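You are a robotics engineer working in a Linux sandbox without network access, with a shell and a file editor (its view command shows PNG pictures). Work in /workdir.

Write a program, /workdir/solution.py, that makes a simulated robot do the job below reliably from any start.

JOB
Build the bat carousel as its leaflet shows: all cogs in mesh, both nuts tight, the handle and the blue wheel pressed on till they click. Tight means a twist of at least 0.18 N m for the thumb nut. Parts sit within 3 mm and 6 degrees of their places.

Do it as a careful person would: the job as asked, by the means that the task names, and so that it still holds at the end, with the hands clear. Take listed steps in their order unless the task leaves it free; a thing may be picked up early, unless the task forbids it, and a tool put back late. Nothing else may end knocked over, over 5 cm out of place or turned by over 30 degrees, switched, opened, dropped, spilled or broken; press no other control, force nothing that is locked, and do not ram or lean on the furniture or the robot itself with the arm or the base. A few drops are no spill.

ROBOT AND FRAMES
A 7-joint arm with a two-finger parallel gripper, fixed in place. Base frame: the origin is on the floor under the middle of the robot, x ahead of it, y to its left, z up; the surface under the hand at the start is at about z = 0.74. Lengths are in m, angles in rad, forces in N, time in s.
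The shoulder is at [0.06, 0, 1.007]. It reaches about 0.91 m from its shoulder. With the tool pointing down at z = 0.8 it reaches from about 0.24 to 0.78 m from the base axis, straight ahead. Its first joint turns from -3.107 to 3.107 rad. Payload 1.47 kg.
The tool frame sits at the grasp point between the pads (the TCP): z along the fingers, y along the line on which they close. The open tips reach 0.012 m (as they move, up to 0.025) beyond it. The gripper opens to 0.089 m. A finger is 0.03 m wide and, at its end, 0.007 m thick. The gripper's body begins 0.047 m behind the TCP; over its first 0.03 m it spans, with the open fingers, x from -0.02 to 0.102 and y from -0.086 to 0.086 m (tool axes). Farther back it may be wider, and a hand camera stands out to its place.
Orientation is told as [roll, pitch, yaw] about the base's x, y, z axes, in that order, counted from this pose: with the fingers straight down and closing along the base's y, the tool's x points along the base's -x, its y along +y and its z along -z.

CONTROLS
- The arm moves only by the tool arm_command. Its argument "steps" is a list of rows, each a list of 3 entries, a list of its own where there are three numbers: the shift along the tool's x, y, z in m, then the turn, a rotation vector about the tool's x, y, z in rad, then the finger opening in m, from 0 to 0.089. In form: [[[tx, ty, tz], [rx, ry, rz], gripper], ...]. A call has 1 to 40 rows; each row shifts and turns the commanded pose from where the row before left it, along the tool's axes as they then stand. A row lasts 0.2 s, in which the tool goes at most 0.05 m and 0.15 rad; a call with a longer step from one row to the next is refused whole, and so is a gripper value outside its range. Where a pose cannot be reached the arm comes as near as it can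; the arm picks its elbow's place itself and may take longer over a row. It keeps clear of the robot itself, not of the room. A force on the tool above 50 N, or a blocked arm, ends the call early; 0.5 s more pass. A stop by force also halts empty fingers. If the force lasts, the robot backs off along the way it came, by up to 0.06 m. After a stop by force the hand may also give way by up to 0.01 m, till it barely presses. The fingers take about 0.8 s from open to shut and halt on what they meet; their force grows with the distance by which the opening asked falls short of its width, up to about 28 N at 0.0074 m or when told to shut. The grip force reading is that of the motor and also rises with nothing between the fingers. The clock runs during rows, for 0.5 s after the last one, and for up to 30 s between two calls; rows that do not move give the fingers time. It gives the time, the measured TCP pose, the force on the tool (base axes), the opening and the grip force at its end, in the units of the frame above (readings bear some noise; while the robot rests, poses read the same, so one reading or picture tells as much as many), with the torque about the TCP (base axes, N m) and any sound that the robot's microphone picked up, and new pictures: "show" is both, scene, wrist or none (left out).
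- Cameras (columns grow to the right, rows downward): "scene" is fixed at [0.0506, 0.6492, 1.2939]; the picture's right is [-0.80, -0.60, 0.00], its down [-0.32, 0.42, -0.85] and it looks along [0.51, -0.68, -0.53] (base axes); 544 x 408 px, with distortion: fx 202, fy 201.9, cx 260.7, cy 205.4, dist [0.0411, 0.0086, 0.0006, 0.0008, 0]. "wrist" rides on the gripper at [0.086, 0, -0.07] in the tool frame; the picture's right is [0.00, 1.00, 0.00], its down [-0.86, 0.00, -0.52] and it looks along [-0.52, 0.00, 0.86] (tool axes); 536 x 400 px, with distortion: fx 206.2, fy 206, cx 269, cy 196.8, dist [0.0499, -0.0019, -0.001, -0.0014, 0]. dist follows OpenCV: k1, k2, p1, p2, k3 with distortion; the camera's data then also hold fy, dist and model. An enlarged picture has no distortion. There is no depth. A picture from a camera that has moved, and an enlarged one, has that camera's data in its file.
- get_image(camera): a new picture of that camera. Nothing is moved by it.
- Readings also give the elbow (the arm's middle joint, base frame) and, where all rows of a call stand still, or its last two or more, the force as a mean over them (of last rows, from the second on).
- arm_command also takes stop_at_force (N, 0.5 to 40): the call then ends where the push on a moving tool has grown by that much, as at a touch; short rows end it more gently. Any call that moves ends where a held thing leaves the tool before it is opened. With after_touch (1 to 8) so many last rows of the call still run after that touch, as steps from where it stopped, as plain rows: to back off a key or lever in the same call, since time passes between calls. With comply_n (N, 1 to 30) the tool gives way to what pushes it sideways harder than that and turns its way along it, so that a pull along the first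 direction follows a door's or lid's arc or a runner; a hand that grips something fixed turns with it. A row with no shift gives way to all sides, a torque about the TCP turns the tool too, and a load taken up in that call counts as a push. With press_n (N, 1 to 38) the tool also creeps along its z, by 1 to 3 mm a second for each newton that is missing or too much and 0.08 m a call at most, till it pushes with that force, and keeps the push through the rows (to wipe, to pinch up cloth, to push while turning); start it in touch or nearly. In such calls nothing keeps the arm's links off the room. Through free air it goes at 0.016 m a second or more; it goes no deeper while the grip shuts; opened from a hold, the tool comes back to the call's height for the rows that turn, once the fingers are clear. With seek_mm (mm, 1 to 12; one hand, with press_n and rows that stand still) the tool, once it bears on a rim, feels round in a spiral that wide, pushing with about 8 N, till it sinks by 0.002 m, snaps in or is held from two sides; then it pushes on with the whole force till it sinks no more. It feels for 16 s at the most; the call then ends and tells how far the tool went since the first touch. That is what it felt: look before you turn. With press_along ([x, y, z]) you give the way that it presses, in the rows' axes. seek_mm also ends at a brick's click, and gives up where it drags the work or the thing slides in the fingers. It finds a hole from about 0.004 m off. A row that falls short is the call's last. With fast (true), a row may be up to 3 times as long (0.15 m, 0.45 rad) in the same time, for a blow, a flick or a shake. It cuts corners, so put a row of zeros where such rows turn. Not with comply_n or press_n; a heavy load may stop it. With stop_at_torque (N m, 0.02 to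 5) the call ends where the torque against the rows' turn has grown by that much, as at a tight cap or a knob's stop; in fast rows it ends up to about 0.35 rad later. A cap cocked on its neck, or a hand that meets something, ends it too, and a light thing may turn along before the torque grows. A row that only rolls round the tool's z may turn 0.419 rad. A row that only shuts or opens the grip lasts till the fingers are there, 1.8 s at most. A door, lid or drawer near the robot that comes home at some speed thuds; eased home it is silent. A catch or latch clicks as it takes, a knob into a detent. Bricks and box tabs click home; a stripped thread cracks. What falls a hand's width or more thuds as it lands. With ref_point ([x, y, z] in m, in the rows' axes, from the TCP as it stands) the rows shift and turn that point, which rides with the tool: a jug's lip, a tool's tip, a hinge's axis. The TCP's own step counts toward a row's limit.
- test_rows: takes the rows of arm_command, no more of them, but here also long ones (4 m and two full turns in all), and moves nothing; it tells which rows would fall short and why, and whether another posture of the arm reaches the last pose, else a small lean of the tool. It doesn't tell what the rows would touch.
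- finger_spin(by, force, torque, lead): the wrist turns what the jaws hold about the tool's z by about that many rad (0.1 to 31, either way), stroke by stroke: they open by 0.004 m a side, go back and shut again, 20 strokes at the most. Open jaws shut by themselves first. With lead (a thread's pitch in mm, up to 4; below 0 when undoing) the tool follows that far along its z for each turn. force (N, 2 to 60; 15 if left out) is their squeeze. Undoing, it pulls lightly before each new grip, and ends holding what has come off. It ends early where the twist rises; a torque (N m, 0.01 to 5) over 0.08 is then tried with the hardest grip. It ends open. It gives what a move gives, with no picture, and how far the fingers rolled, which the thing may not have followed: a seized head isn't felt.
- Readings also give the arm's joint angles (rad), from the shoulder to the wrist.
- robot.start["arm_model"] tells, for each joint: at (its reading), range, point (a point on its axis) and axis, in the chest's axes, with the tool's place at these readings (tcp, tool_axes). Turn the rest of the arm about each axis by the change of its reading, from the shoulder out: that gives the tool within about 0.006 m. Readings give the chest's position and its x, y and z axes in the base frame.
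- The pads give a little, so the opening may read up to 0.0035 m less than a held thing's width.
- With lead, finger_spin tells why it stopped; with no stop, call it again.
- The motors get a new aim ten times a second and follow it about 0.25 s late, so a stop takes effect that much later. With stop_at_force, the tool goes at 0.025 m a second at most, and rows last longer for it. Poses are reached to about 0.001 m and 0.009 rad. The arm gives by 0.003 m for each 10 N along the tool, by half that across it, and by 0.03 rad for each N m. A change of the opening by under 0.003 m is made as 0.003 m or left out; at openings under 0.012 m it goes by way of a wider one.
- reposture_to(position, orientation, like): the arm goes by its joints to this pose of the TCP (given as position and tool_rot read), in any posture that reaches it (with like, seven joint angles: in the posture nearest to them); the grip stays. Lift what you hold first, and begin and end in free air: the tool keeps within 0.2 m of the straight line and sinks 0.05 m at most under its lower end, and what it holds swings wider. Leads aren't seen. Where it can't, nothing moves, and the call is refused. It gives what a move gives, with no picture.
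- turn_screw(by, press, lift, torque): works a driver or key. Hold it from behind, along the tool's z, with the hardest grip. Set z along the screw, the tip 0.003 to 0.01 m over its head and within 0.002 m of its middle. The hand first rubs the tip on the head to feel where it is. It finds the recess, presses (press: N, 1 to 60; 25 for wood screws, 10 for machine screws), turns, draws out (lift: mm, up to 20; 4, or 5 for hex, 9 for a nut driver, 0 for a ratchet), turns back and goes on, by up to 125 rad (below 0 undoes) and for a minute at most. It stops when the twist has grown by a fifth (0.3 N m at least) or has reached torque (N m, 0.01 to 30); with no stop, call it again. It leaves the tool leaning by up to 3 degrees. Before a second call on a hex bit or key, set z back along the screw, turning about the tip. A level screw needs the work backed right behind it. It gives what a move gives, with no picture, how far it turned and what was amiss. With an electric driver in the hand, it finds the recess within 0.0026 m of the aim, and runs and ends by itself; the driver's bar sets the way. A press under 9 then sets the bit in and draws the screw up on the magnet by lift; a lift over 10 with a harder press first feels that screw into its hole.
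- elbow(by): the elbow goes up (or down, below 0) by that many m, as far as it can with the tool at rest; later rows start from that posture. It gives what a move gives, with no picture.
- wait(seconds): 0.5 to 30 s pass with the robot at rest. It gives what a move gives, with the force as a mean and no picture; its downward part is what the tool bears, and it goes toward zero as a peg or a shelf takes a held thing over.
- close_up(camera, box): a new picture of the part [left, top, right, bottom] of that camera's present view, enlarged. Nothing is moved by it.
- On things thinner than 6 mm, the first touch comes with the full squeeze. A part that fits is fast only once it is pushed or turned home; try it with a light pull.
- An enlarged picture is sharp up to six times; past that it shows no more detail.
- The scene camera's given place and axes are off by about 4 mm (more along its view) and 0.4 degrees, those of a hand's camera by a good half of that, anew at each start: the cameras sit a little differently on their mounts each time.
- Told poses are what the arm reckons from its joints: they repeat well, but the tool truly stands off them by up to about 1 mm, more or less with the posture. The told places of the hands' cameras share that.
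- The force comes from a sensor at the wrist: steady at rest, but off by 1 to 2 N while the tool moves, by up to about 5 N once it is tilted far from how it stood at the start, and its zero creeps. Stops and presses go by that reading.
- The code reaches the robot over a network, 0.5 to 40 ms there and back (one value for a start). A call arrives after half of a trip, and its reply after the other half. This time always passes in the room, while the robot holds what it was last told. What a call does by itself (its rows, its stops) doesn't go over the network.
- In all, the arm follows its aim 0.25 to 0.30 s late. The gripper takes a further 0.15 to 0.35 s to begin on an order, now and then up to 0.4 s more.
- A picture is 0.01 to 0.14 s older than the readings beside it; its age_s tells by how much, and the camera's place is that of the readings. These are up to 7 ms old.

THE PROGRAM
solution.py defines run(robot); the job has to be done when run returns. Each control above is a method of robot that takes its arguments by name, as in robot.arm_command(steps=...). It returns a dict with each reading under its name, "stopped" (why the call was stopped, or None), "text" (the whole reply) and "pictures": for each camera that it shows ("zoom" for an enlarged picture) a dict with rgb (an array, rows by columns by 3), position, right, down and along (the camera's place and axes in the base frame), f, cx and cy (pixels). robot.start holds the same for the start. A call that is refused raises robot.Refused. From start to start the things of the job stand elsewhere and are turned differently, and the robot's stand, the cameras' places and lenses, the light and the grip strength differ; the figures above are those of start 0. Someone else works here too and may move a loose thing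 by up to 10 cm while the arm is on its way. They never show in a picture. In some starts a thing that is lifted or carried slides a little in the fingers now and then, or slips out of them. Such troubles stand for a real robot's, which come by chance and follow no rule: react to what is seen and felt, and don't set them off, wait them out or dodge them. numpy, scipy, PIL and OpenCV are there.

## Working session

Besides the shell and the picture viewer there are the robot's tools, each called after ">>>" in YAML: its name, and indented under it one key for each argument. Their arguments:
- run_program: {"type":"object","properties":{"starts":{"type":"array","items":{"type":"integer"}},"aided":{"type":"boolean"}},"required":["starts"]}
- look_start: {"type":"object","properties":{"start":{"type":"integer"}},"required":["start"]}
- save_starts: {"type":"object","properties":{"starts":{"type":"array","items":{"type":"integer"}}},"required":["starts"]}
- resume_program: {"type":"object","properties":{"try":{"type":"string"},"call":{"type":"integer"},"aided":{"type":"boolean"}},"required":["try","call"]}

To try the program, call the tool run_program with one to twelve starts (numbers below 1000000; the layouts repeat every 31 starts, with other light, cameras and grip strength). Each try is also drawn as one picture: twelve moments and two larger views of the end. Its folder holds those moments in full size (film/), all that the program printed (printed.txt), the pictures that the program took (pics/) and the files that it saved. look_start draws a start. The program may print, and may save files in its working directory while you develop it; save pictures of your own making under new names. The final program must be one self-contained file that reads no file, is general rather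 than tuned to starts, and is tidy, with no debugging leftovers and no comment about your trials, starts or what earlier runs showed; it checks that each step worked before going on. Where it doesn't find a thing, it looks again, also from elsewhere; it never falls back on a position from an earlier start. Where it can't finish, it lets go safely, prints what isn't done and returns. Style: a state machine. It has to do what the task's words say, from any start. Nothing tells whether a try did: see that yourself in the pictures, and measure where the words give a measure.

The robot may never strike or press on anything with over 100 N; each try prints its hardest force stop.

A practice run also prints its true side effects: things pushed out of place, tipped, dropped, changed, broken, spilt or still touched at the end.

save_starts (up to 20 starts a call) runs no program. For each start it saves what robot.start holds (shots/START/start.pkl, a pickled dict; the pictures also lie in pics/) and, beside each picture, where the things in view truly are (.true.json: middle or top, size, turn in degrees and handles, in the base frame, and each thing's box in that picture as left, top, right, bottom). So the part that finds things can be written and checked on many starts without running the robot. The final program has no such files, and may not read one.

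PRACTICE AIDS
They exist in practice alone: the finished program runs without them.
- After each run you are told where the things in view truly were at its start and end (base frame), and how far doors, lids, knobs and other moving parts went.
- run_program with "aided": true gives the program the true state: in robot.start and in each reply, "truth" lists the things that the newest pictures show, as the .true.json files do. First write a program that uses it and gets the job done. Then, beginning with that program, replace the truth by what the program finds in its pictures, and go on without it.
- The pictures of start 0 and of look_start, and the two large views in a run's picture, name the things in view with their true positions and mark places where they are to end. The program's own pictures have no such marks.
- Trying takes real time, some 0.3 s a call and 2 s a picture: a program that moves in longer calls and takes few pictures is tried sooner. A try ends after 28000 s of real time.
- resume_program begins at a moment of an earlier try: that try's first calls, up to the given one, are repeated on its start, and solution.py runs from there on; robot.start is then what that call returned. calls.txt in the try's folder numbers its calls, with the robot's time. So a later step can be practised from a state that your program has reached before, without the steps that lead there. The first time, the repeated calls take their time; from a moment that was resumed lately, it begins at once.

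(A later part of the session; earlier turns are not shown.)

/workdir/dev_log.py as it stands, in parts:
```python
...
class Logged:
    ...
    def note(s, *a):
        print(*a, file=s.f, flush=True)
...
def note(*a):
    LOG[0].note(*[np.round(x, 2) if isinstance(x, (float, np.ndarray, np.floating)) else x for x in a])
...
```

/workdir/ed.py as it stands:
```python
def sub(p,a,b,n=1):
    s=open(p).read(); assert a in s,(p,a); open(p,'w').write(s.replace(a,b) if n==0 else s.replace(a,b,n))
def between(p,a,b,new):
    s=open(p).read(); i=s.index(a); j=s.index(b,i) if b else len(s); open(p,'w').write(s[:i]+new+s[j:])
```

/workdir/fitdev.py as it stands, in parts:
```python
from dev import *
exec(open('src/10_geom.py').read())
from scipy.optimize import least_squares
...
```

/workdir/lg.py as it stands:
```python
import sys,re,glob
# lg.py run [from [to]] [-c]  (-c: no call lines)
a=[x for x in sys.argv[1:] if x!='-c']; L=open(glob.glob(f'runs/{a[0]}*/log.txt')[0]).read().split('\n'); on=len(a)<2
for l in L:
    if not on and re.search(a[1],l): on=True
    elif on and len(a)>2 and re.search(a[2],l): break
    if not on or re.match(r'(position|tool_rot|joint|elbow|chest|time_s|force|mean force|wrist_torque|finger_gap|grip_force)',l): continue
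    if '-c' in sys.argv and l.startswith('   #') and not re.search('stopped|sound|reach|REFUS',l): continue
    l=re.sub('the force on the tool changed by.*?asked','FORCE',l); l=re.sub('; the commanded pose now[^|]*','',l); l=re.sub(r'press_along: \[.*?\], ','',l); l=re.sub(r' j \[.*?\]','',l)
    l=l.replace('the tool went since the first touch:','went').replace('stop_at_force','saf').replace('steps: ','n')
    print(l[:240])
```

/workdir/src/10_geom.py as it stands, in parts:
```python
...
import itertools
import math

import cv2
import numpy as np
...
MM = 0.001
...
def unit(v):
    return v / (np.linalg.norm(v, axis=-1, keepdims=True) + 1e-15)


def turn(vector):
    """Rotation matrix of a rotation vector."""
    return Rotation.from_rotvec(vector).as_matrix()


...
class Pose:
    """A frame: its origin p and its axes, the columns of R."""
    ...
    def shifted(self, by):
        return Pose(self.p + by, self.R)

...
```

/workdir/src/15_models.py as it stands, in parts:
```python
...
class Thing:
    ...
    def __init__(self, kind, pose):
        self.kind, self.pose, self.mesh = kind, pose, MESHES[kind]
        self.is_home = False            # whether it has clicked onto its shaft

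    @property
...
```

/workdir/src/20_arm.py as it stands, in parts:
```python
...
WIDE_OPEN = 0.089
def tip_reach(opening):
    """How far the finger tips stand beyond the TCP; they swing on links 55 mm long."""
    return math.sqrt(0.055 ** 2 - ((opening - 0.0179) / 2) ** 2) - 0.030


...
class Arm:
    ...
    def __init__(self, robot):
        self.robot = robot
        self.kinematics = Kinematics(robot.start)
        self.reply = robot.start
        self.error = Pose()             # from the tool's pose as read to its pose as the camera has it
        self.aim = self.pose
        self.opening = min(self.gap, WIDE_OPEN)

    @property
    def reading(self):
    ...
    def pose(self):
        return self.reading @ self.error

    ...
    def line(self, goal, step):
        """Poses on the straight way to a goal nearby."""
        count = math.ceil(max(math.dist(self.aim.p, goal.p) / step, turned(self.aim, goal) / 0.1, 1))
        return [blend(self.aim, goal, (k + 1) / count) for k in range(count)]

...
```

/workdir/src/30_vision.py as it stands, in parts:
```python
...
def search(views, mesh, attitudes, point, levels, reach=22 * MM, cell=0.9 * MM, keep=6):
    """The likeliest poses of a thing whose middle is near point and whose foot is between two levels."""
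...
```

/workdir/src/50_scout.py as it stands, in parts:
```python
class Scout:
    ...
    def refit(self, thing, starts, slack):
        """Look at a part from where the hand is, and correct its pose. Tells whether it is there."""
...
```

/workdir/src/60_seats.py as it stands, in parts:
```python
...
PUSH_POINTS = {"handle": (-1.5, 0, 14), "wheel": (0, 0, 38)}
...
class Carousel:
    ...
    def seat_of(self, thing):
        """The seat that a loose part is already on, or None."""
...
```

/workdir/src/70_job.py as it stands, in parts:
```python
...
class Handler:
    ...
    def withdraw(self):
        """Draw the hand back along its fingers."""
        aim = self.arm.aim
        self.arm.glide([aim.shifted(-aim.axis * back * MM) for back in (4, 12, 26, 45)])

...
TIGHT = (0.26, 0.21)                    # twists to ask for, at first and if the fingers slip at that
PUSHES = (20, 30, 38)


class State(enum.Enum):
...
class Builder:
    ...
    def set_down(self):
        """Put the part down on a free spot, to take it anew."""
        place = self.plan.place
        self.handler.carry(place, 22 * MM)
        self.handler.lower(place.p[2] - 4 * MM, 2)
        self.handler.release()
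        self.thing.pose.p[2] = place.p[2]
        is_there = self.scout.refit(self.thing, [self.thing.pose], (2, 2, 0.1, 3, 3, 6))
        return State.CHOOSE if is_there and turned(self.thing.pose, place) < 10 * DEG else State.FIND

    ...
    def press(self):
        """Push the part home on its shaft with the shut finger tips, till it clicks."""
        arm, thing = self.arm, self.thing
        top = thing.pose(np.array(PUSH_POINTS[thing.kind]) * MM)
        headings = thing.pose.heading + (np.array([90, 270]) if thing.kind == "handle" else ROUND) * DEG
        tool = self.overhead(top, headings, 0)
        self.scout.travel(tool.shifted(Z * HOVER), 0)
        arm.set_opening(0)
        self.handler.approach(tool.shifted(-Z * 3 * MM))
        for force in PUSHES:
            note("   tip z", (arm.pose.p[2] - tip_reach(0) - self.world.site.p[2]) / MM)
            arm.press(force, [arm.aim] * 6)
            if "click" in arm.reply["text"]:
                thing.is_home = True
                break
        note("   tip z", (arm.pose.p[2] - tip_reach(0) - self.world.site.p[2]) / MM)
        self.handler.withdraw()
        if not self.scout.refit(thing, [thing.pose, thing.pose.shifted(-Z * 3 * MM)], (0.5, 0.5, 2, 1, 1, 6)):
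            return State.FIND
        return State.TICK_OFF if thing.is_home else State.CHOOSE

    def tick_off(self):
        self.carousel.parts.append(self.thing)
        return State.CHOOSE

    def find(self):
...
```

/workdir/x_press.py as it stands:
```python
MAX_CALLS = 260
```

```bash
cd /workdir && cat > e1.py <<'EOF'
from ed import *
sub('src/20_arm.py', '''        self.opening = min(self.gap, WIDE_OPEN)
''', '''        self.opening = min(self.gap, WIDE_OPEN)
        self.has_clicked = False        # set when a catch is heard to take
''')
sub('src/20_arm.py', '''        self.aim = self.pose
        return self.reply
''', '''        self.aim = self.pose
        self.has_clicked |= bool(re.search("heard:.*(snap|click)", self.reply["text"]))
        return self.reply
''')
sub('src/10_geom.py', 'import math\n', 'import math\nimport re\n')
sub('src/15_models.py', '''        self.is_home = False            # whether it has clicked onto its shaft
''', '')
sub('src/70_job.py', 'PUSHES = (20, 30, 38)\n', '''PUSHES = (8, 14, 20, 26, 32, 38)
DRIFT = 0.9 * MM                        # the arm bends outward by this from one push to the next
''')
between('src/70_job.py', '        for force in PUSHES:', '    def tick_off', '''        inward = -unit(tool.p * [1, 1, 0])
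        for force in PUSHES:
            has_clicked = arm.has_clicked
            arm.press(force, arm.line(arm.aim.shifted(inward * DRIFT), DRIFT / 4))
            note("   tip z", (arm.pose.p[2] - tip_reach(0) - self.world.site.p[2]) / MM, list(arm.reply) if arm.has_clicked else "")
            if has_clicked:
                break
        seat = self.carousel.seat_of(thing)
        is_down = arm.pose.p[2] - tip_reach(0) < seat(np.array(PUSH_POINTS[thing.kind]) * MM)[2] + 1.3 * MM
        self.handler.withdraw()
        pressed = Pose(seat.p, turn(Z * thing.pose.heading))
        if not self.scout.refit(thing, [pressed], (1, 1, 0.5, 0.5, 0.5, 6)):
            return State.FIND
        return State.TICK_OFF if arm.has_clicked or is_down else State.CHOOSE

''')
sub('src/70_job.py', '''        self.carousel.parts.append(self.thing)
''', '''        self.carousel.parts.append(self.thing)
        self.arm.has_clicked = False
''')
sub('src/70_job.py', '''        place = self.plan.place
        for _ in range(6):''', '''        place, arm.has_clicked = self.plan.place, False
        for _ in range(6):''')
EOF
python3 e1.py && RES=runs/019_start0/state_0291.pkl ./build.sh x_press.py
```

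```text
2006 solution.py
```

>>> resume_program:
  try: "019_start0"
  call: 291
  aided: true

```text
start 0: the program ran to its end; ended at 1323 s after 194 calls; force stops 0; side effects: none; picture: runs/023_start0/film.png
truly, at the start (base frame, m): orange cog middle [0.683, 0.315, 0.776], turned 32.0 degrees; white cog middle [0.381, 0.181, 0.751], turned -121.0 degrees; green cog middle [0.497, 0.354, 0.751], turned -109.0 degrees; purple cog middle [0.74, -0.011, 0.779], turned 132.0 degrees; spacer pillar middle [0.738, 0.233, 0.761], turned -136.0 degrees; spacer pillar middle [0.714, 0.046, 0.761], turned 85.0 degrees; bridge bar middle [0.668, -0.03, 0.763], turned -90.0 degrees; flying bat middle [0.693, -0.19, 0.772], turned -90.0 degrees; flying bat middle [0.693, -0.322, 0.772], turned -90.0 degrees; thumb nut middle [0.483, -0.342, 0.756], turned -102.0 degrees; thumb nut middle [0.46, -0.215, 0.751], turned 88.0 degrees; winding handle middle [0.751, -0.173, 0.757], turned 3.0 degrees; bat wheel middle [0.564, -0.258, 0.768], turned -70.0 degrees; carousel plinth middle [0.543, -0.03, 0.782], turned -90.0 degrees; bat carousel board middle [0.618, -0.03, 0.75], turned -90.0 degrees
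truly, at the end (base frame, m): orange cog middle [0.544, 0.028, 0.802], turned 23.0 degrees; white cog middle [0.543, -0.012, 0.783], turned 178.0 degrees; green cog middle [0.544, -0.048, 0.783], turned -136.0 degrees; purple cog middle [0.544, -0.088, 0.802], turned 128.0 degrees; bridge bar middle [0.544, -0.03, 0.8], turned -90.0 degrees; flying bat middle [0.547, -0.109, 0.871], turned 9.0 degrees; flying bat middle [0.561, -0.075, 0.871], turned -52.0 degrees; flying bat middle [0.524, -0.079, 0.871], turned 68.0 degrees; thumb nut middle [0.544, -0.135, 0.811], turned -96.0 degrees; thumb nut middle [0.543, 0.075, 0.811], turned 160.0 degrees; winding handle middle [0.534, 0.024, 0.837], turned 23.0 degrees; bat wheel middle [0.544, -0.088, 0.841], turned -52.0 degrees; carousel plinth middle [0.544, -0.03, 0.782], turned -90.0 degrees; bat carousel board middle [0.618, -0.03, 0.75], turned -90.0 degrees; bat carousel leaflet middle [0.898, -0.032, 0.873], turned -90.0 degrees
put_on: no free way for the arm
The carousel is built.
parts 14 cpu 23
```

```bash
cd /workdir && python3 lg.py 023 '== press' | cut -c1-230 | head -150
```

```text
== press handle (after call 322)
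   #323 arm {n33, sum: [-10.5, 47.7, -7.2], g: 0.0} -> [0.5444, 0.0273, 0.9076] F [-1.3, -0.4, -0.8] gap 0.0 
   #324 arm {n2, sum: [0.0, 0.0, 0.0], g: 0.0} -> [0.5444, 0.0274, 0.9076] F [-1.3, -0.4, -0.7] gap 0.0 
   #325 arm {n5, sum: [-0.3, 1.6, 18.0], g: 0.0} -> [0.5426, 0.027, 0.8898] F [-1.2, -0.4, -0.6] gap 0.0 
   #326 arm {n13, saf: 5, sum: [-0.0, -0.1, 30.1], g: 0.0} -> [0.5431, 0.0275, 0.8615] F [-1.1, -0.7, 2.8] gap 0.0 
   #327 arm {n4, press_n: 8, sum: [-0.3, 0.9, 0.0], g: 0.0} -> [0.5435, 0.0273, 0.861] F [-1.6, -0.6, 7.3] gap 0.0 
   tip z 65.67 
   #328 arm {n4, press_n: 14, sum: [-0.3, 0.9, -0.0], g: 0.0} -> [0.544, 0.0273, 0.8607] F [-1.6, -0.8, 13.3] gap 0.0 
   tip z 65.38 
   #329 arm {n4, press_n: 20, sum: [-0.3, 0.9, -0.0], g: 0.0} -> [0.5442, 0.0273, 0.8597] F [-2.4, -1.0, 19.8] gap 0.0 heard: snap
   tip z 64.38 ['stopped', 'text', 'time_s', 'position', 'tool_rot', 'force', 'wrist_torque', 'finger_gap', 'grip_force', 'joint angles', 'elbow', "joints allow a turn about the tool's z of", 'chest position', 'chest axes', 'heard
   #330 arm {n4, press_n: 26, sum: [-0.3, 0.9, -0.0], g: 0.0} -> [0.5449, 0.0275, 0.8597] F [-3.5, -0.7, 26.0] gap 0.0 
   tip z 64.38 ['stopped', 'text', 'time_s', 'position', 'tool_rot', 'force', 'wrist_torque', 'finger_gap', 'grip_force', 'joint angles', 'elbow', "joints allow a turn about the tool's z of", 'chest position', 'chest axes', 'truth
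   #331 arm {n8, sum: [-0.0, 0.0, -45.0], g: 0.0} -> [0.5386, 0.0275, 0.8878] F [-1.3, -0.5, -1.3] gap 0.0 
  shown handle [-56.9 0.8 51.7] tilt 0.5 head -67.5 0.75/183 pic 332 true [1, 1, 0] tilt 0 yaw -180
== choose (call 332) wheel direct=True w58 open72 cost 0.45 lean 0->0 tip [ 0.   0.  20.1] cpu 4.0
== pick wheel (after call 332)
   #333 arm {n13, sum: [227.2, 151.4, 60.7], g: 71.5} -> [0.5611, -0.2579, 0.8276] F [-1.4, -0.4, -0.6] gap 0.0712 
  shown wheel [228.5 21.0 -21.7] tilt 0.1 head 139.8 0.82/388 pic 334 true [0, 0, 0] tilt 0 yaw -120
   #335 arm {n5, sum: [2.8, -1.9, 7.0], g: 71.5} -> [0.5638, -0.2576, 0.8212] F [-1.6, -0.5, -0.5] gap 0.0712 
   #336 arm {n13, saf: 5, sum: [0.3, -0.0, 30.3], g: 71.5} -> [0.5639, -0.2581, 0.7894] F [-1.5, -0.5, -0.4] gap 0.0712 
   #337 arm {n2, sum: [0.0, 0.0, 0.0], g: 45.5} -> [0.5639, -0.2582, 0.7895] F [-1.4, -0.2, 0.0] gap 0.0576 
   #338 arm {n4, saf: 12, sum: [0.0, 0.0, -15.0], g: 45.5} -> [0.5635, -0.2582, 0.805] F [-1.6, -0.6, -1.1] gap 0.0576 
   #339 arm {n6, sum: [0.1, 0.0, -35.0], g: 45.5} -> [0.5642, -0.2581, 0.8398] F [-1.4, -0.6, -1.0] gap 0.0576 
grip kept [ 0.1  -0.04  0.15] [0.37 0.38 0.69]
  shown wheel [228.9 21.5 28.3] tilt 0.5 head 139.6 0.75/381 pic 340 true [0, 1, 0] tilt 0 yaw -120
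== put_on wheel (after call 340)
   #341 arm {n15, sum: [-46.2, -163.3, -61.1], g: 45.5} -> [0.5426, -0.0879, 0.9003] F [-1.1, -0.7, -1.0] gap 0.0576 
grip kept [-0.11  0.    0.1 ] [-0.02 -0.01  0.07]
  shown wheel [58.1 -0.3 88.6] tilt 0.2 head -166.2 0.75/381 pic 342 true [0, 0, 0] tilt 0 yaw -120
site change [ 1.25 -0.57  0.01] 0.18 [  0.66 362.21]
base change [-0.34  0.71  0.  ] -0.22 [  0.6  233.52]
   square [0.2  0.7  0.17]
   #345 arm {n8, sum: [0.8, 0.2, 19.4], g: 45.5} -> [0.5431, -0.0879, 0.8816] F [-1.4, -0.6, -1.1] gap 0.0576 
   #346 arm {n1, sum: [0.2, -0.1, 5.3], g: 45.5} -> [0.543, -0.0877, 0.8764] F [-1.5, -0.7, -1.3] gap 0.0576 
   #347 arm {n12, saf: 4, sum: [0.0, -0.0, 13.0], g: 45.5} -> [0.5438, -0.0873, 0.8721] F [-1.3, -0.7, 0.1] gap 0.0576 stopped in row 6: FORCE
   left 6.2
   #348 arm {n2, press_n: 8, seek_mm: 3, sum: [0.0, 0.0, 0.0], g: 45.5} -> [0.5451, -0.0847, 0.8724] F [-2.3, -1.5, 7.1] gap 0.0576 went [0.0008, 0.0027, 0.0]
   #349 arm {n9, saf: 4, sum: [0.1, -0.1, 9.5], g: 45.5} -> [0.5451, -0.0846, 0.8724] F [-1.6, -0.6, 0.6] gap 0.0576 stopped in row 4: FORCE
   left 6.5
   #350 arm {n1, sum: [-0.1, 0.1, -8.5], g: 45.5} -> [0.5435, -0.0833, 0.8805] F [-1.2, -0.7, -1.3] gap 0.0576 
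   #351 arm {n19, sum: [-1.4, 2.4, -20.0], g: 45.5} -> [0.5427, -0.0864, 0.8999] F [-1.2, -0.4, -1.1] gap 0.0576 
grip kept [-0.31 -0.03  0.06] [ 0.05 -0.52  0.05]
  shown wheel [55.6 -2.1 88.4] tilt 1.0 head -136.1 0.76/381 pic 352 true [1, 1, 0] tilt 1 yaw 120
site change [-0.48 -0.2   0.  ] 0.1 [  0.71 427.64]
base change [ 0.16 -0.29  0.  ] -2.73 [  0.74 202.18]
   square [0.67 0.19 0.21]
   #355 arm {n5, sum: [0.9, -0.3, 19.9], g: 45.5} -> [0.5425, -0.0871, 0.8801] F [-1.6, -0.6, -0.7] gap 0.0576 
   #356 arm {n1, sum: [0.6, -0.4, 4.8], g: 45.5} -> [0.5428, -0.0877, 0.8757] F [-1.4, -0.5, -0.8] gap 0.0576 
   #357 arm {n12, saf: 4, sum: [-0.1, -0.1, 13.0], g: 45.5} -> [0.5438, -0.0878, 0.8719] F [-1.2, -0.6, -0.9] gap 0.0576 stopped in row 7: FORCE
   left 6.37
   #358 arm {n2, press_n: 8, seek_mm: 3, sum: [0.0, 0.0, 0.0], g: 45.5} -> [0.5449, -0.0861, 0.8717] F [-2.1, -1.7, 7.4] gap 0.0576 went [0.0003, 0.002, -0.0002]
   #359 arm {n9, saf: 4, sum: [-0.1, 0.0, 9.2], g: 45.5} -> [0.5438, -0.0856, 0.8718] F [-1.4, -1.2, 0.1] gap 0.0576 stopped in row 2: FORCE
   left 6.27
   #360 arm {n1, sum: [0.1, 0.0, -8.7], g: 45.5} -> [0.5433, -0.0851, 0.8801] F [-1.0, -0.1, -0.7] gap 0.0576 
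TROUBLE no free way for the arm
== recover wheel (after call 360)
   #361 arm {n3, sum: [-0.7, 0.3, 0.4], g: 45.5} -> [0.5428, -0.0843, 0.8805] F [-1.3, -0.5, -1.1] gap 0.0576 
   #362 arm {n18, sum: [-280.9, -87.7, 54.7], g: 45.5} -> [0.5326, 0.2102, 0.8267] F [-1.3, -0.6, -1.1] gap 0.0576 
   #363 arm {n40, saf: 2, sum: [0.5, -0.4, 49.1], g: 45.5} -> [0.5326, 0.2106, 0.7895] F [-1.9, -0.5, 0.0] gap 0.0576 stopped in row 34: FORCE
   left 13.78
   #364 arm {n2, sum: [0.0, 0.0, 0.0], g: 63.6} -> [0.5326, 0.2106, 0.7895] F [-1.5, -0.5, -0.5] gap 0.0636 
   #365 arm {n8, sum: [0.0, -0.0, -45.0], g: 63.6} -> [0.5328, 0.2108, 0.8347] F [-1.2, -0.6, -1.0] gap 0.0636 
   #366 arm {n8, sum: [-0.5, 11.5, -106.2], g: 63.6} -> [0.5236, 0.2063, 0.9409] F [-1.4, -0.4, -1.1] gap 0.0636 
== find wheel (after call 366)
   #367 arm {n7, sum: [8.5, -9.7, -109.4], g: 89.0} -> [0.537, 0.2007, 1.0498] F [-1.2, -0.4, -0.8] gap 0.0888 
   #370 arm {n20, sum: [-64.1, 12.9, 109.2], g: 89.0} -> [0.4834, 0.2111, 0.9299] F [-1.2, -0.9, -0.4] gap 0.0888 
   #372 arm {n18, sum: [58.1, 33.6, 3.6], g: 89.0} -> [0.541, 0.1672, 0.9309] F [-1.0, -0.1, -0.7] gap 0.0888 
  shown wheel [-241.7 -9.5 -22.0] tilt 0.0 head 100.5 0.80/752 pic 373 true [0, 1, 0] tilt 0 yaw -120
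== choose (call 373) wheel direct=True w58 open72 cost 0.44 lean 0->0 tip [ 0.   0.  20.1] cpu 0.1
== pick wheel (after call 373)
   #374 arm {n15, sum: [-13.6, -27.7, 100.0], g: 71.5} -> [0.5329, 0.2119, 0.8352] F [-1.1, -0.5, -0.7] gap 0.0716 
  shown wheel [-241.9 -9.3 -22.0] tilt 0.1 head 100.4 0.85/388 pic 375 true [0, 1, 0] tilt 0 yaw -120
   #376 arm {n5, sum: [-0.7, 0.4, 15.0], g: 71.5} -> [0.5319, 0.2114, 0.8203] F [-1.1, -0.3, -0.6] gap 0.0716 
   #377 arm {n13, saf: 5, sum: [0.2, 0.0, 30.1], g: 71.5} -> [0.532, 0.2116, 0.7909] F [-1.3, -0.3, -0.7] gap 0.0716 
   #378 arm {n2, sum: [0.0, 0.0, 0.0], g: 45.5} -> [0.5321, 0.2116, 0.7911] F [-1.5, -0.2, -0.2] gap 0.0576 
   #379 arm {n4, saf: 12, sum: [-0.0, -0.0, -15.0], g: 45.5} -> [0.5317, 0.2109, 0.8059] F [-0.9, -0.2, -1.4] gap 0.0576 
   #380 arm {n6, sum: [-0.1, -0.0, -35.0], g: 45.5} -> [0.5322, 0.2115, 0.8409] F [-0.9, -0.1, -1.2] gap 0.0576 
grip kept [0.06 0.2  0.06] [-0.44  0.41 -0.04]
  shown wheel [-241.8 -9.2 28.0] tilt 0.1 head 100.5 0.79/381 pic 381 true [0, 1, 0] tilt 0 yaw -120
== put_on wheel (after call 381)
   #382 arm {n20, sum: [54.7, 296.5, -62.7], g: 45.5} -> [0.5425, -0.0877, 0.9032] F [-1.0, -0.4, -1.0] gap 0.0576 
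grip kept [ 0.09 -0.03  0.03] [-0.02 -0.02 -0.01]
  shown wheel [57.3 -1.0 90.0] tilt 0.1 head 41.0 0.79/381 pic 383 true [0, 0, 0] tilt 0 yaw -120
site change [ 0.02 -0.49  0.  ] 0.24 [  0.63 471.9 ]
base change [0.18 0.43 0.01] 2.45 [  0.77 221.79]
   square [0.74 0.15 0.12]
   #386 arm {n6, sum: [1.1, -0.1, 20.8], g: 45.5} -> [0.5436, -0.0886, 0.8826] F [-1.0, -0.2, -1.0] gap 0.0576 
   #387 arm {n1, sum: [-0.2, -0.1, 5.1], g: 45.5} -> [0.5437, -0.0879, 0.8779] F [-1.1, -0.3, -1.0] gap 0.0576 
   #388 arm {n12, saf: 4, sum: [0.1, 0.0, 13.0], g: 45.5} -> [0.5444, -0.0882, 0.8735] F [-1.3, -0.2, -0.3] gap 0.0576 stopped in row 7: FORCE
   left 6.1
   #389 arm {n2, press_n: 8, seek_mm: 3, sum: [0.0, 0.0, 0.0], g: 45.5} -> [0.5458, -0.0862, 0.8731] F [-2.0, -2.9, 7.3] gap 0.0576 went [0.001, 0.0019, -0.0005]
   #390 arm {n8, saf: 4, sum: [-0.0, -0.0, 8.7], g: 45.5} -> [0.5454, -0.086, 0.8733] F [-1.3, -1.4, 0.2] gap 0.0576 stopped in row 3: FORCE
   left 5.9
   #391 arm {n1, sum: [0.0, -0.0, -9.1], g: 45.5} -> [0.5449, -0.0837, 0.8824] F [-1.1, -0.4, -1.4] gap 0.0576 
   #392 arm {n19, sum: [2.0, 1.2, -20.0], g: 45.5} -> [0.5437, -0.0871, 0.9017] F [-1.0, -0.5, -1.1] gap 0.0576 
grip kept [-1.19 -0.01 -0.1 ] [ 0.07 -3.81  0.12]
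  shown wheel [55.4 1.0 89.3] tilt 3.4 head 43.7 0.75/387 pic 393 true [0, 0, 0] tilt 3 yaw 120
site change [-0.95 -0.13  0.  ] -0.31 [  0.66 457.12]
base change [1.1  0.05 0.03] -6.02 [  0.69 233.18]
   square [0.63 0.12 0.19]
   #396 arm {n6, sum: [-0.9, -0.3, 20.4], g: 45.5} -> [0.5439, -0.087, 0.8815] F [-1.1, -0.6, -1.0] gap 0.0576 
   #397 arm {n1, sum: [-0.4, -0.6, 4.9], g: 45.5} -> [0.5438, -0.087, 0.8762] F [-1.0, -0.2, -1.0] gap 0.0576 
   #398 arm {n12, saf: 4, sum: [-0.8, 0.0, 13.0], g: 45.5} -> [0.5446, -0.0875, 0.8731] F [-1.1, -0.3, 0.4] gap 0.0576 stopped in row 7: FORCE
   left 6.52
   #399 arm {n2, press_n: 8, seek_mm: 3, sum: [0.0, 0.0, 0.0], g: 45.5} -> [0.5459, -0.085, 0.8728] F [-2.0, -2.5, 8.4] gap 0.0576 went [0.0008, 0.0021, -0.0002]
   #400 arm {n9, saf: 4, sum: [-0.6, 0.0, 9.2], g: 45.5} -> [0.5454, -0.0845, 0.873] F [-1.5, -1.1, 0.9] gap 0.0576 stopped in row 4: FORCE
   left 6.41
   #401 arm {n1, sum: [0.5, -0.0, -8.6], g: 45.5} -> [0.5438, -0.0836, 0.8809] F [-0.9, -0.4, -1.4] gap 0.0576 
   #402 arm {n34, sum: [1.8, 1.7, -20.0], g: 45.5} -> [0.5431, -0.088, 0.9025] F [-1.0, -0.5, -1.3] gap 0.0576 
grip kept [-0.02  0.01 -0.15] [0.03 0.55 0.1 ]
  shown wheel [56.3 0.3 89.5] tilt 0.6 head 37.6 0.75/387 pic 403 true [1, 1, 1] tilt 1 yaw 0
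site change [0.79 0.37 0.01] 0.02 [  0.7  230.08]
base change [-0.76 -0.62  0.01] 0.67 [  0.78 182.91]
   square [0.71 0.09 0.19]
   #406 arm {n5, sum: [-0.8, 0.4, 19.8], g: 45.5} -> [0.5433, -0.0874, 0.8828] F [-1.2, -0.8, -0.6] gap 0.0576 
   #407 arm {n1, sum: [-0.9, 0.3, 5.3], g: 45.5} -> [0.5436, -0.0875, 0.8773] F [-0.6, -0.6, -1.3] gap 0.0576 
   #408 arm {n12, saf: 4, sum: [-0.6, 0.0, 13.0], g: 45.5} -> [0.5438, -0.0885, 0.8648] F [-0.8, -1.0, 0.8] gap 0.0576 
   left -2.38
   #409 arm {n2, sum: [0.0, 0.0, 0.0], g: 63.6} -> [0.5438, -0.0886, 0.8638] F [-0.6, -0.4, -0.3] gap 0.064 
   #410 arm {n8, sum: [-0.0, 0.0, -45.0], g: 63.6} -> [0.5427, -0.0906, 0.909] F [-0.8, -0.4, -1.0] gap 0.064 
== check wheel (after call 410)
  shown wheel [57.2 0.2 52.1] tilt 0.3 head 38.6 0.82/392 pic 411 true [0, 1, 0] tilt 0 yaw 0
== press wheel (after call 411)
   #412 arm {n13, sum: [3.0, -1.7, -21.1], g: 0.0} -> [0.5442, -0.0875, 0.9304] F [-1.2, -0.5, -0.9] gap 0.0 
   #413 arm {n2, sum: [0.0, 0.0, 0.0], g: 0.0} -> [0.5442, -0.0875, 0.9303] F [-1.2, -0.4, -0.9] gap 0.0 
   #414 arm {n5, sum: [-0.1, 0.4, 18.1], g: 0.0} -> [0.544, -0.0883, 0.9117] F [-0.9, -0.5, -0.6] gap 0.0 
   #415 arm {n12, saf: 5, sum: [-0.0, 0.0, 29.7], g: 0.0} -> [0.5444, -0.0882, 0.8854] F [-1.0, -0.8, -0.7] gap 0.0 stopped in row 11: FORCE
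   #416 arm {n4, press_n: 8, sum: [-0.9, -0.0, 0.0], g: 0.0} -> [0.5449, -0.0887, 0.8853] F [-2.6, -0.7, 8.5] gap 0.0 
   tip z 90.14 
   #417 arm {n4, press_n: 14, sum: [-0.9, -0.0, -0.0], g: 0.0} -> [0.5447, -0.0887, 0.8851] F [-3.4, -0.4, 14.6] gap 0.0 
   tip z 89.93 
   #418 arm {n4, press_n: 20, sum: [-0.9, -0.0, -0.0], g: 0.0} -> [0.545, -0.0887, 0.8849] F [-5.0, -0.7, 20.9] gap 0.0 
   tip z 89.73 
   #419 arm {n4, press_n: 26, sum: [-0.9, -0.0, -0.0], g: 0.0} -> [0.5452, -0.0891, 0.8842] F [-6.7, 0.0, 26.3] gap 0.0 heard: snap
   tip z 89.03 ['stopped', 'text', 'time_s', 'position', 'tool_rot', 'force', 'wrist_torque', 'finger_gap', 'grip_force', 'joint angles', 'elbow', "joints allow a turn about the tool's z of", 'chest position', 'chest axes', 'heard
   #420 arm {n4, press_n: 32, sum: [-0.9, -0.0, -0.0], g: 0.0} -> [0.545, -0.0891, 0.8842] F [-7.7, 0.3, 32.3] gap 0.0 
   tip z 89.03 ['stopped', 'text', 'time_s', 'position', 'tool_rot', 'force', 'wrist_torque', 'finger_gap', 'grip_force', 'joint angles', 'elbow', "joints allow a turn about the tool's z of", 'chest position', 'chest axes', 'truth
   #421 arm {n8, sum: [0.0, 0.0, -45.0], g: 0.0} -> [0.5403, -0.088, 0.9081] F [-0.8, -0.3, -0.5] gap 0.0 
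  shown wheel [57.3 0.2 51.2] tilt 0.2 head 38.4 0.85/316 pic 422 true [0, 0, 0] tilt 0 yaw 0
== choose (call 422) bat direct=True w6 open20 cost 0.68 lean 0->0 tip [ 0.   0.  19.2] cpu 1.3
== pick bat (after call 422)
   #423 arm {n18, sum: [161.3, -37.8, 82.0], g: 20.0} -> [0.6907, -0.1888, 0.8253] F [-0.7, -0.7, -0.6] gap 0.0199 
  shown bat [160.0 148.7 -22.8] tilt 0.2 head 179.8 0.78/110 pic 424 true [0, 0, 1] tilt 0 yaw 180
   #425 arm {n3, sum: [0.8, -2.4, 3.2], g: 20.0} -> [0.6927, -0.1897, 0.8225] F [-0.7, -0.8, -0.7] gap 0.0199 
   #426 arm {n13, saf: 5, sum: [-0.0, -0.2, 30.2], g: 20.0} -> [0.6929, -0.1896, 0.7926] F [-0.6, -0.6, -0.3] gap 0.0199 
   #427 arm {n2, sum: [0.0, 0.0, 0.0], g: 0.0} -> [0.6929, -0.1896, 0.7927] F [-0.6, -0.6, -0.1] gap 0.006 
   #428 arm {n4, saf: 12, sum: [-0.0, -0.0, -15.0], g: 0.0} -> [0.6925, -0.1892, 0.8076] F [-0.8, -0.5, -0.9] gap 0.006 
   #429 arm {n6, sum: [-0.0, -0.1, -35.0], g: 0.0} -> [0.6928, -0.1894, 0.8428] F [-0.8, -0.5, -0.8] gap 0.006 
grip kept [-0.25  0.04  0.01] [ 0.01 -1.16 -0.3 ]
```

```bash
cd /workdir && python3 lg.py 023 '== put_on bat' | grep -v 'g: 20.0' | cut -c1-200 | sed -n '1,22p;50,90p'; ls runs/023_start0 runs/023_start0/film | head -60 | tr '\n' ' '
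```

```text
== put_on bat (after call 430)
   #431 arm {n19, sum: [-135.5, 47.8, -90.9], g: 0.0} -> [0.5478, -0.1102, 0.9331] F [-0.7, -0.5, -0.6] gap 0.006 
grip kept [-0.2   0.09  0.  ] [-0.02  0.07  0.15]
  shown bat [79.5 3.8 117.9] tilt 0.3 head -82.1 0.67/130 pic 432 true [2, 1, 0] tilt 1 yaw 180
site change [ 1.15 -0.1   0.01] -0.04 [  0.6  382.46]
base change [-1.17  0.15  0.05] 0.03 [  0.85 374.79]
   #435 arm {n6, sum: [-0.7, -1.1, 20.6], g: 0.0} -> [0.5472, -0.1085, 0.9124] F [-0.8, -0.7, -0.5] gap 0.006 
   #436 arm {n1, sum: [-0.1, 0.3, 5.0], g: 0.0} -> [0.5477, -0.1085, 0.9075] F [-0.8, -0.5, -0.3] gap 0.006 
   #437 arm {n16, saf: 4, sum: [-0.3, 0.0, 18.0], g: 0.0} -> [0.548, -0.1093, 0.9039] F [-0.7, -0.6, 0.2] gap 0.006 stopped in row 7: FORCE
   left 11.41
   #438 arm {n2, press_n: 8, seek_mm: 3, sum: [0.0, 0.0, 0.0], g: 0.0} -> [0.5469, -0.112, 0.8915] F [-1.2, 0.3, 0.4] gap 0.006 went [-0.0016, -0.0025, -0.0121] | stopped in row 2: it sank and bears a
   #439 arm {n3, saf: 4, sum: [-0.0, 0.0, 2.0], g: 0.0} -> [0.5473, -0.112, 0.8914] F [-1.4, 0.1, 3.2] gap 0.006 
   left -1.09
   #440 arm {n2, sum: [0.0, 0.0, 0.0], g: 12.0} -> [0.5475, -0.1119, 0.8894] F [-0.7, -0.7, -0.6] gap 0.012 
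   #441 arm {n8, sum: [0.0, 0.0, -45.0], g: 12.0} -> [0.5468, -0.1126, 0.9347] F [-0.4, -0.7, -0.6] gap 0.012 
== check bat (after call 441)
  NOT shown bat [80.9 2.5 77.0] tilt 0.4 head -87.2 0.18/136 pic 442 true [0, 3, 0] tilt 0 yaw -174
== find bat (after call 442)
   #443 arm {n7, sum: [-21.4, -12.4, -96.0], g: 89.0} -> [0.5132, -0.104, 1.0275] F [-0.8, -0.3, -0.6] gap 0.0888 
   #445 arm {n17, sum: [33.7, 32.2, 1.5], g: 89.0} -> [0.5272, -0.1529, 1.0253] F [-1.0, -0.5, -0.2] gap 0.0888 
  shown bat [78.0 1.6 76.7] tilt 0.0 head 98.9 0.61/299 pic 446 true [1, 0, 1] tilt 0 yaw -0
== choose (call 446) bat direct=True w6 open20 cost 0.71 lean 0->0 tip [ 0.   0.  19.2] cpu 0.0
grip kept [-0.77  0.04  0.  ] [ 0.21 -1.68 -0.25]
  shown bat [291.2 147.8 27.4] tilt 1.7 head -179.8 0.63/134 pic 472 true [0, 0, 0] tilt 0 yaw 179
== put_on bat (after call 472)
   #473 arm {n33, sum: [-173.3, -104.5, -88.0], g: 0.0} -> [0.5232, -0.0792, 0.9314] F [-0.6, -0.6, -0.1] gap 0.006 
grip kept [-0.25 -0.01  0.  ] [-0.03  0.09  0.09]
  shown bat [47.7 -21.3 117.6] tilt 0.2 head -22.5 0.64/133 pic 474 true [1, 0, 1] tilt 1 yaw -180
site change [-0.78  0.54  0.01] -0.07 [  0.72 238.71]
base change [ 0.77 -0.39 -0.02] -0.13 [  0.78 311.52]
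   #477 arm {n6, sum: [-0.9, 0.5, 20.3], g: 0.0} -> [0.5233, -0.0796, 0.9106] F [-0.4, -0.8, -0.3] gap 0.006 
   #478 arm {n1, sum: [-0.2, 0.1, 4.8], g: 0.0} -> [0.5237, -0.08, 0.9058] F [-0.5, -0.8, -0.4] gap 0.006 
   #479 arm {n16, saf: 4, sum: [-0.4, 0.0, 18.0], g: 0.0} -> [0.5237, -0.0798, 0.8907] F [-0.8, -0.5, 0.1] gap 0.006 stopped in row 16: FORCE
   left -0.35
   #480 arm {n2, sum: [0.0, 0.0, 0.0], g: 12.0} -> [0.5237, -0.0798, 0.8907] F [-0.6, -0.6, -0.4] gap 0.012 
   #481 arm {n8, sum: [0.0, 0.0, -45.0], g: 12.0} -> [0.5235, -0.0807, 0.9357] F [-0.8, -0.6, -0.3] gap 0.012 
== check bat (after call 481)
  shown bat [48.9 -19.6 76.6] tilt 0.2 head -22.1 0.79/124 pic 482 true [0, 1, 1] tilt 0 yaw 180
== inspect  (after call 482)
   #483 arm {n22, sum: [12.1, 15.8, -66.4], g: 89.0} -> [0.5384, -0.1058, 1.0009] F [-0.7, -0.6, -0.5] gap 0.0888 
   #485 arm {n3, sum: [0.0, 0.0, 0.0], g: 89.0} -> [0.5384, -0.1058, 1.0008] F [-0.8, -0.6, -0.5] gap 0.0888 

runs/023_start0: calls.txt film film.png log.txt ov_0293.jpg ov_0299.jpg ov_0304.jpg ov_0306.jpg ov_0312.jpg ov_0314.jpg ov_0315.jpg ov_0316.jpg ov_0322.jpg ov_0332.jpg ov_0334.jpg ov_0340.jpg ov_0342.jpg ov_0343.jpg ov_0344.jpg ov_0352.jpg ov_0353.jpg ov_0354.jpg ov_0368.jpg ov_0369.jpg ov_0371.jpg ov_0373.jpg ov_0375.jpg ov_0381.jpg ov_0383.jpg ov_0384.jpg ov_0385.jpg ov_0393.jpg ov_0394.jpg ov_0395.jpg ov_0403.jpg ov_0404.jpg ov_0405.jpg ov_0411.jpg ov_0422.jpg ov_0424.jpg ov_0430.jpg ov_0432.jpg ov_0433.jpg ov_0434.jpg ov_0442.jpg ov_0444.jpg ov_0446.jpg ov_0448.jpg ov_0454.jpg ov_0456.jpg ov_0457.jpg ov_0458.jpg ov_0464.jpg ov_0466.jpg ov_0472.jpg ov_0474.jpg ov_0475.jpg ov_0476.jpg ov_0482.jpg 
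```

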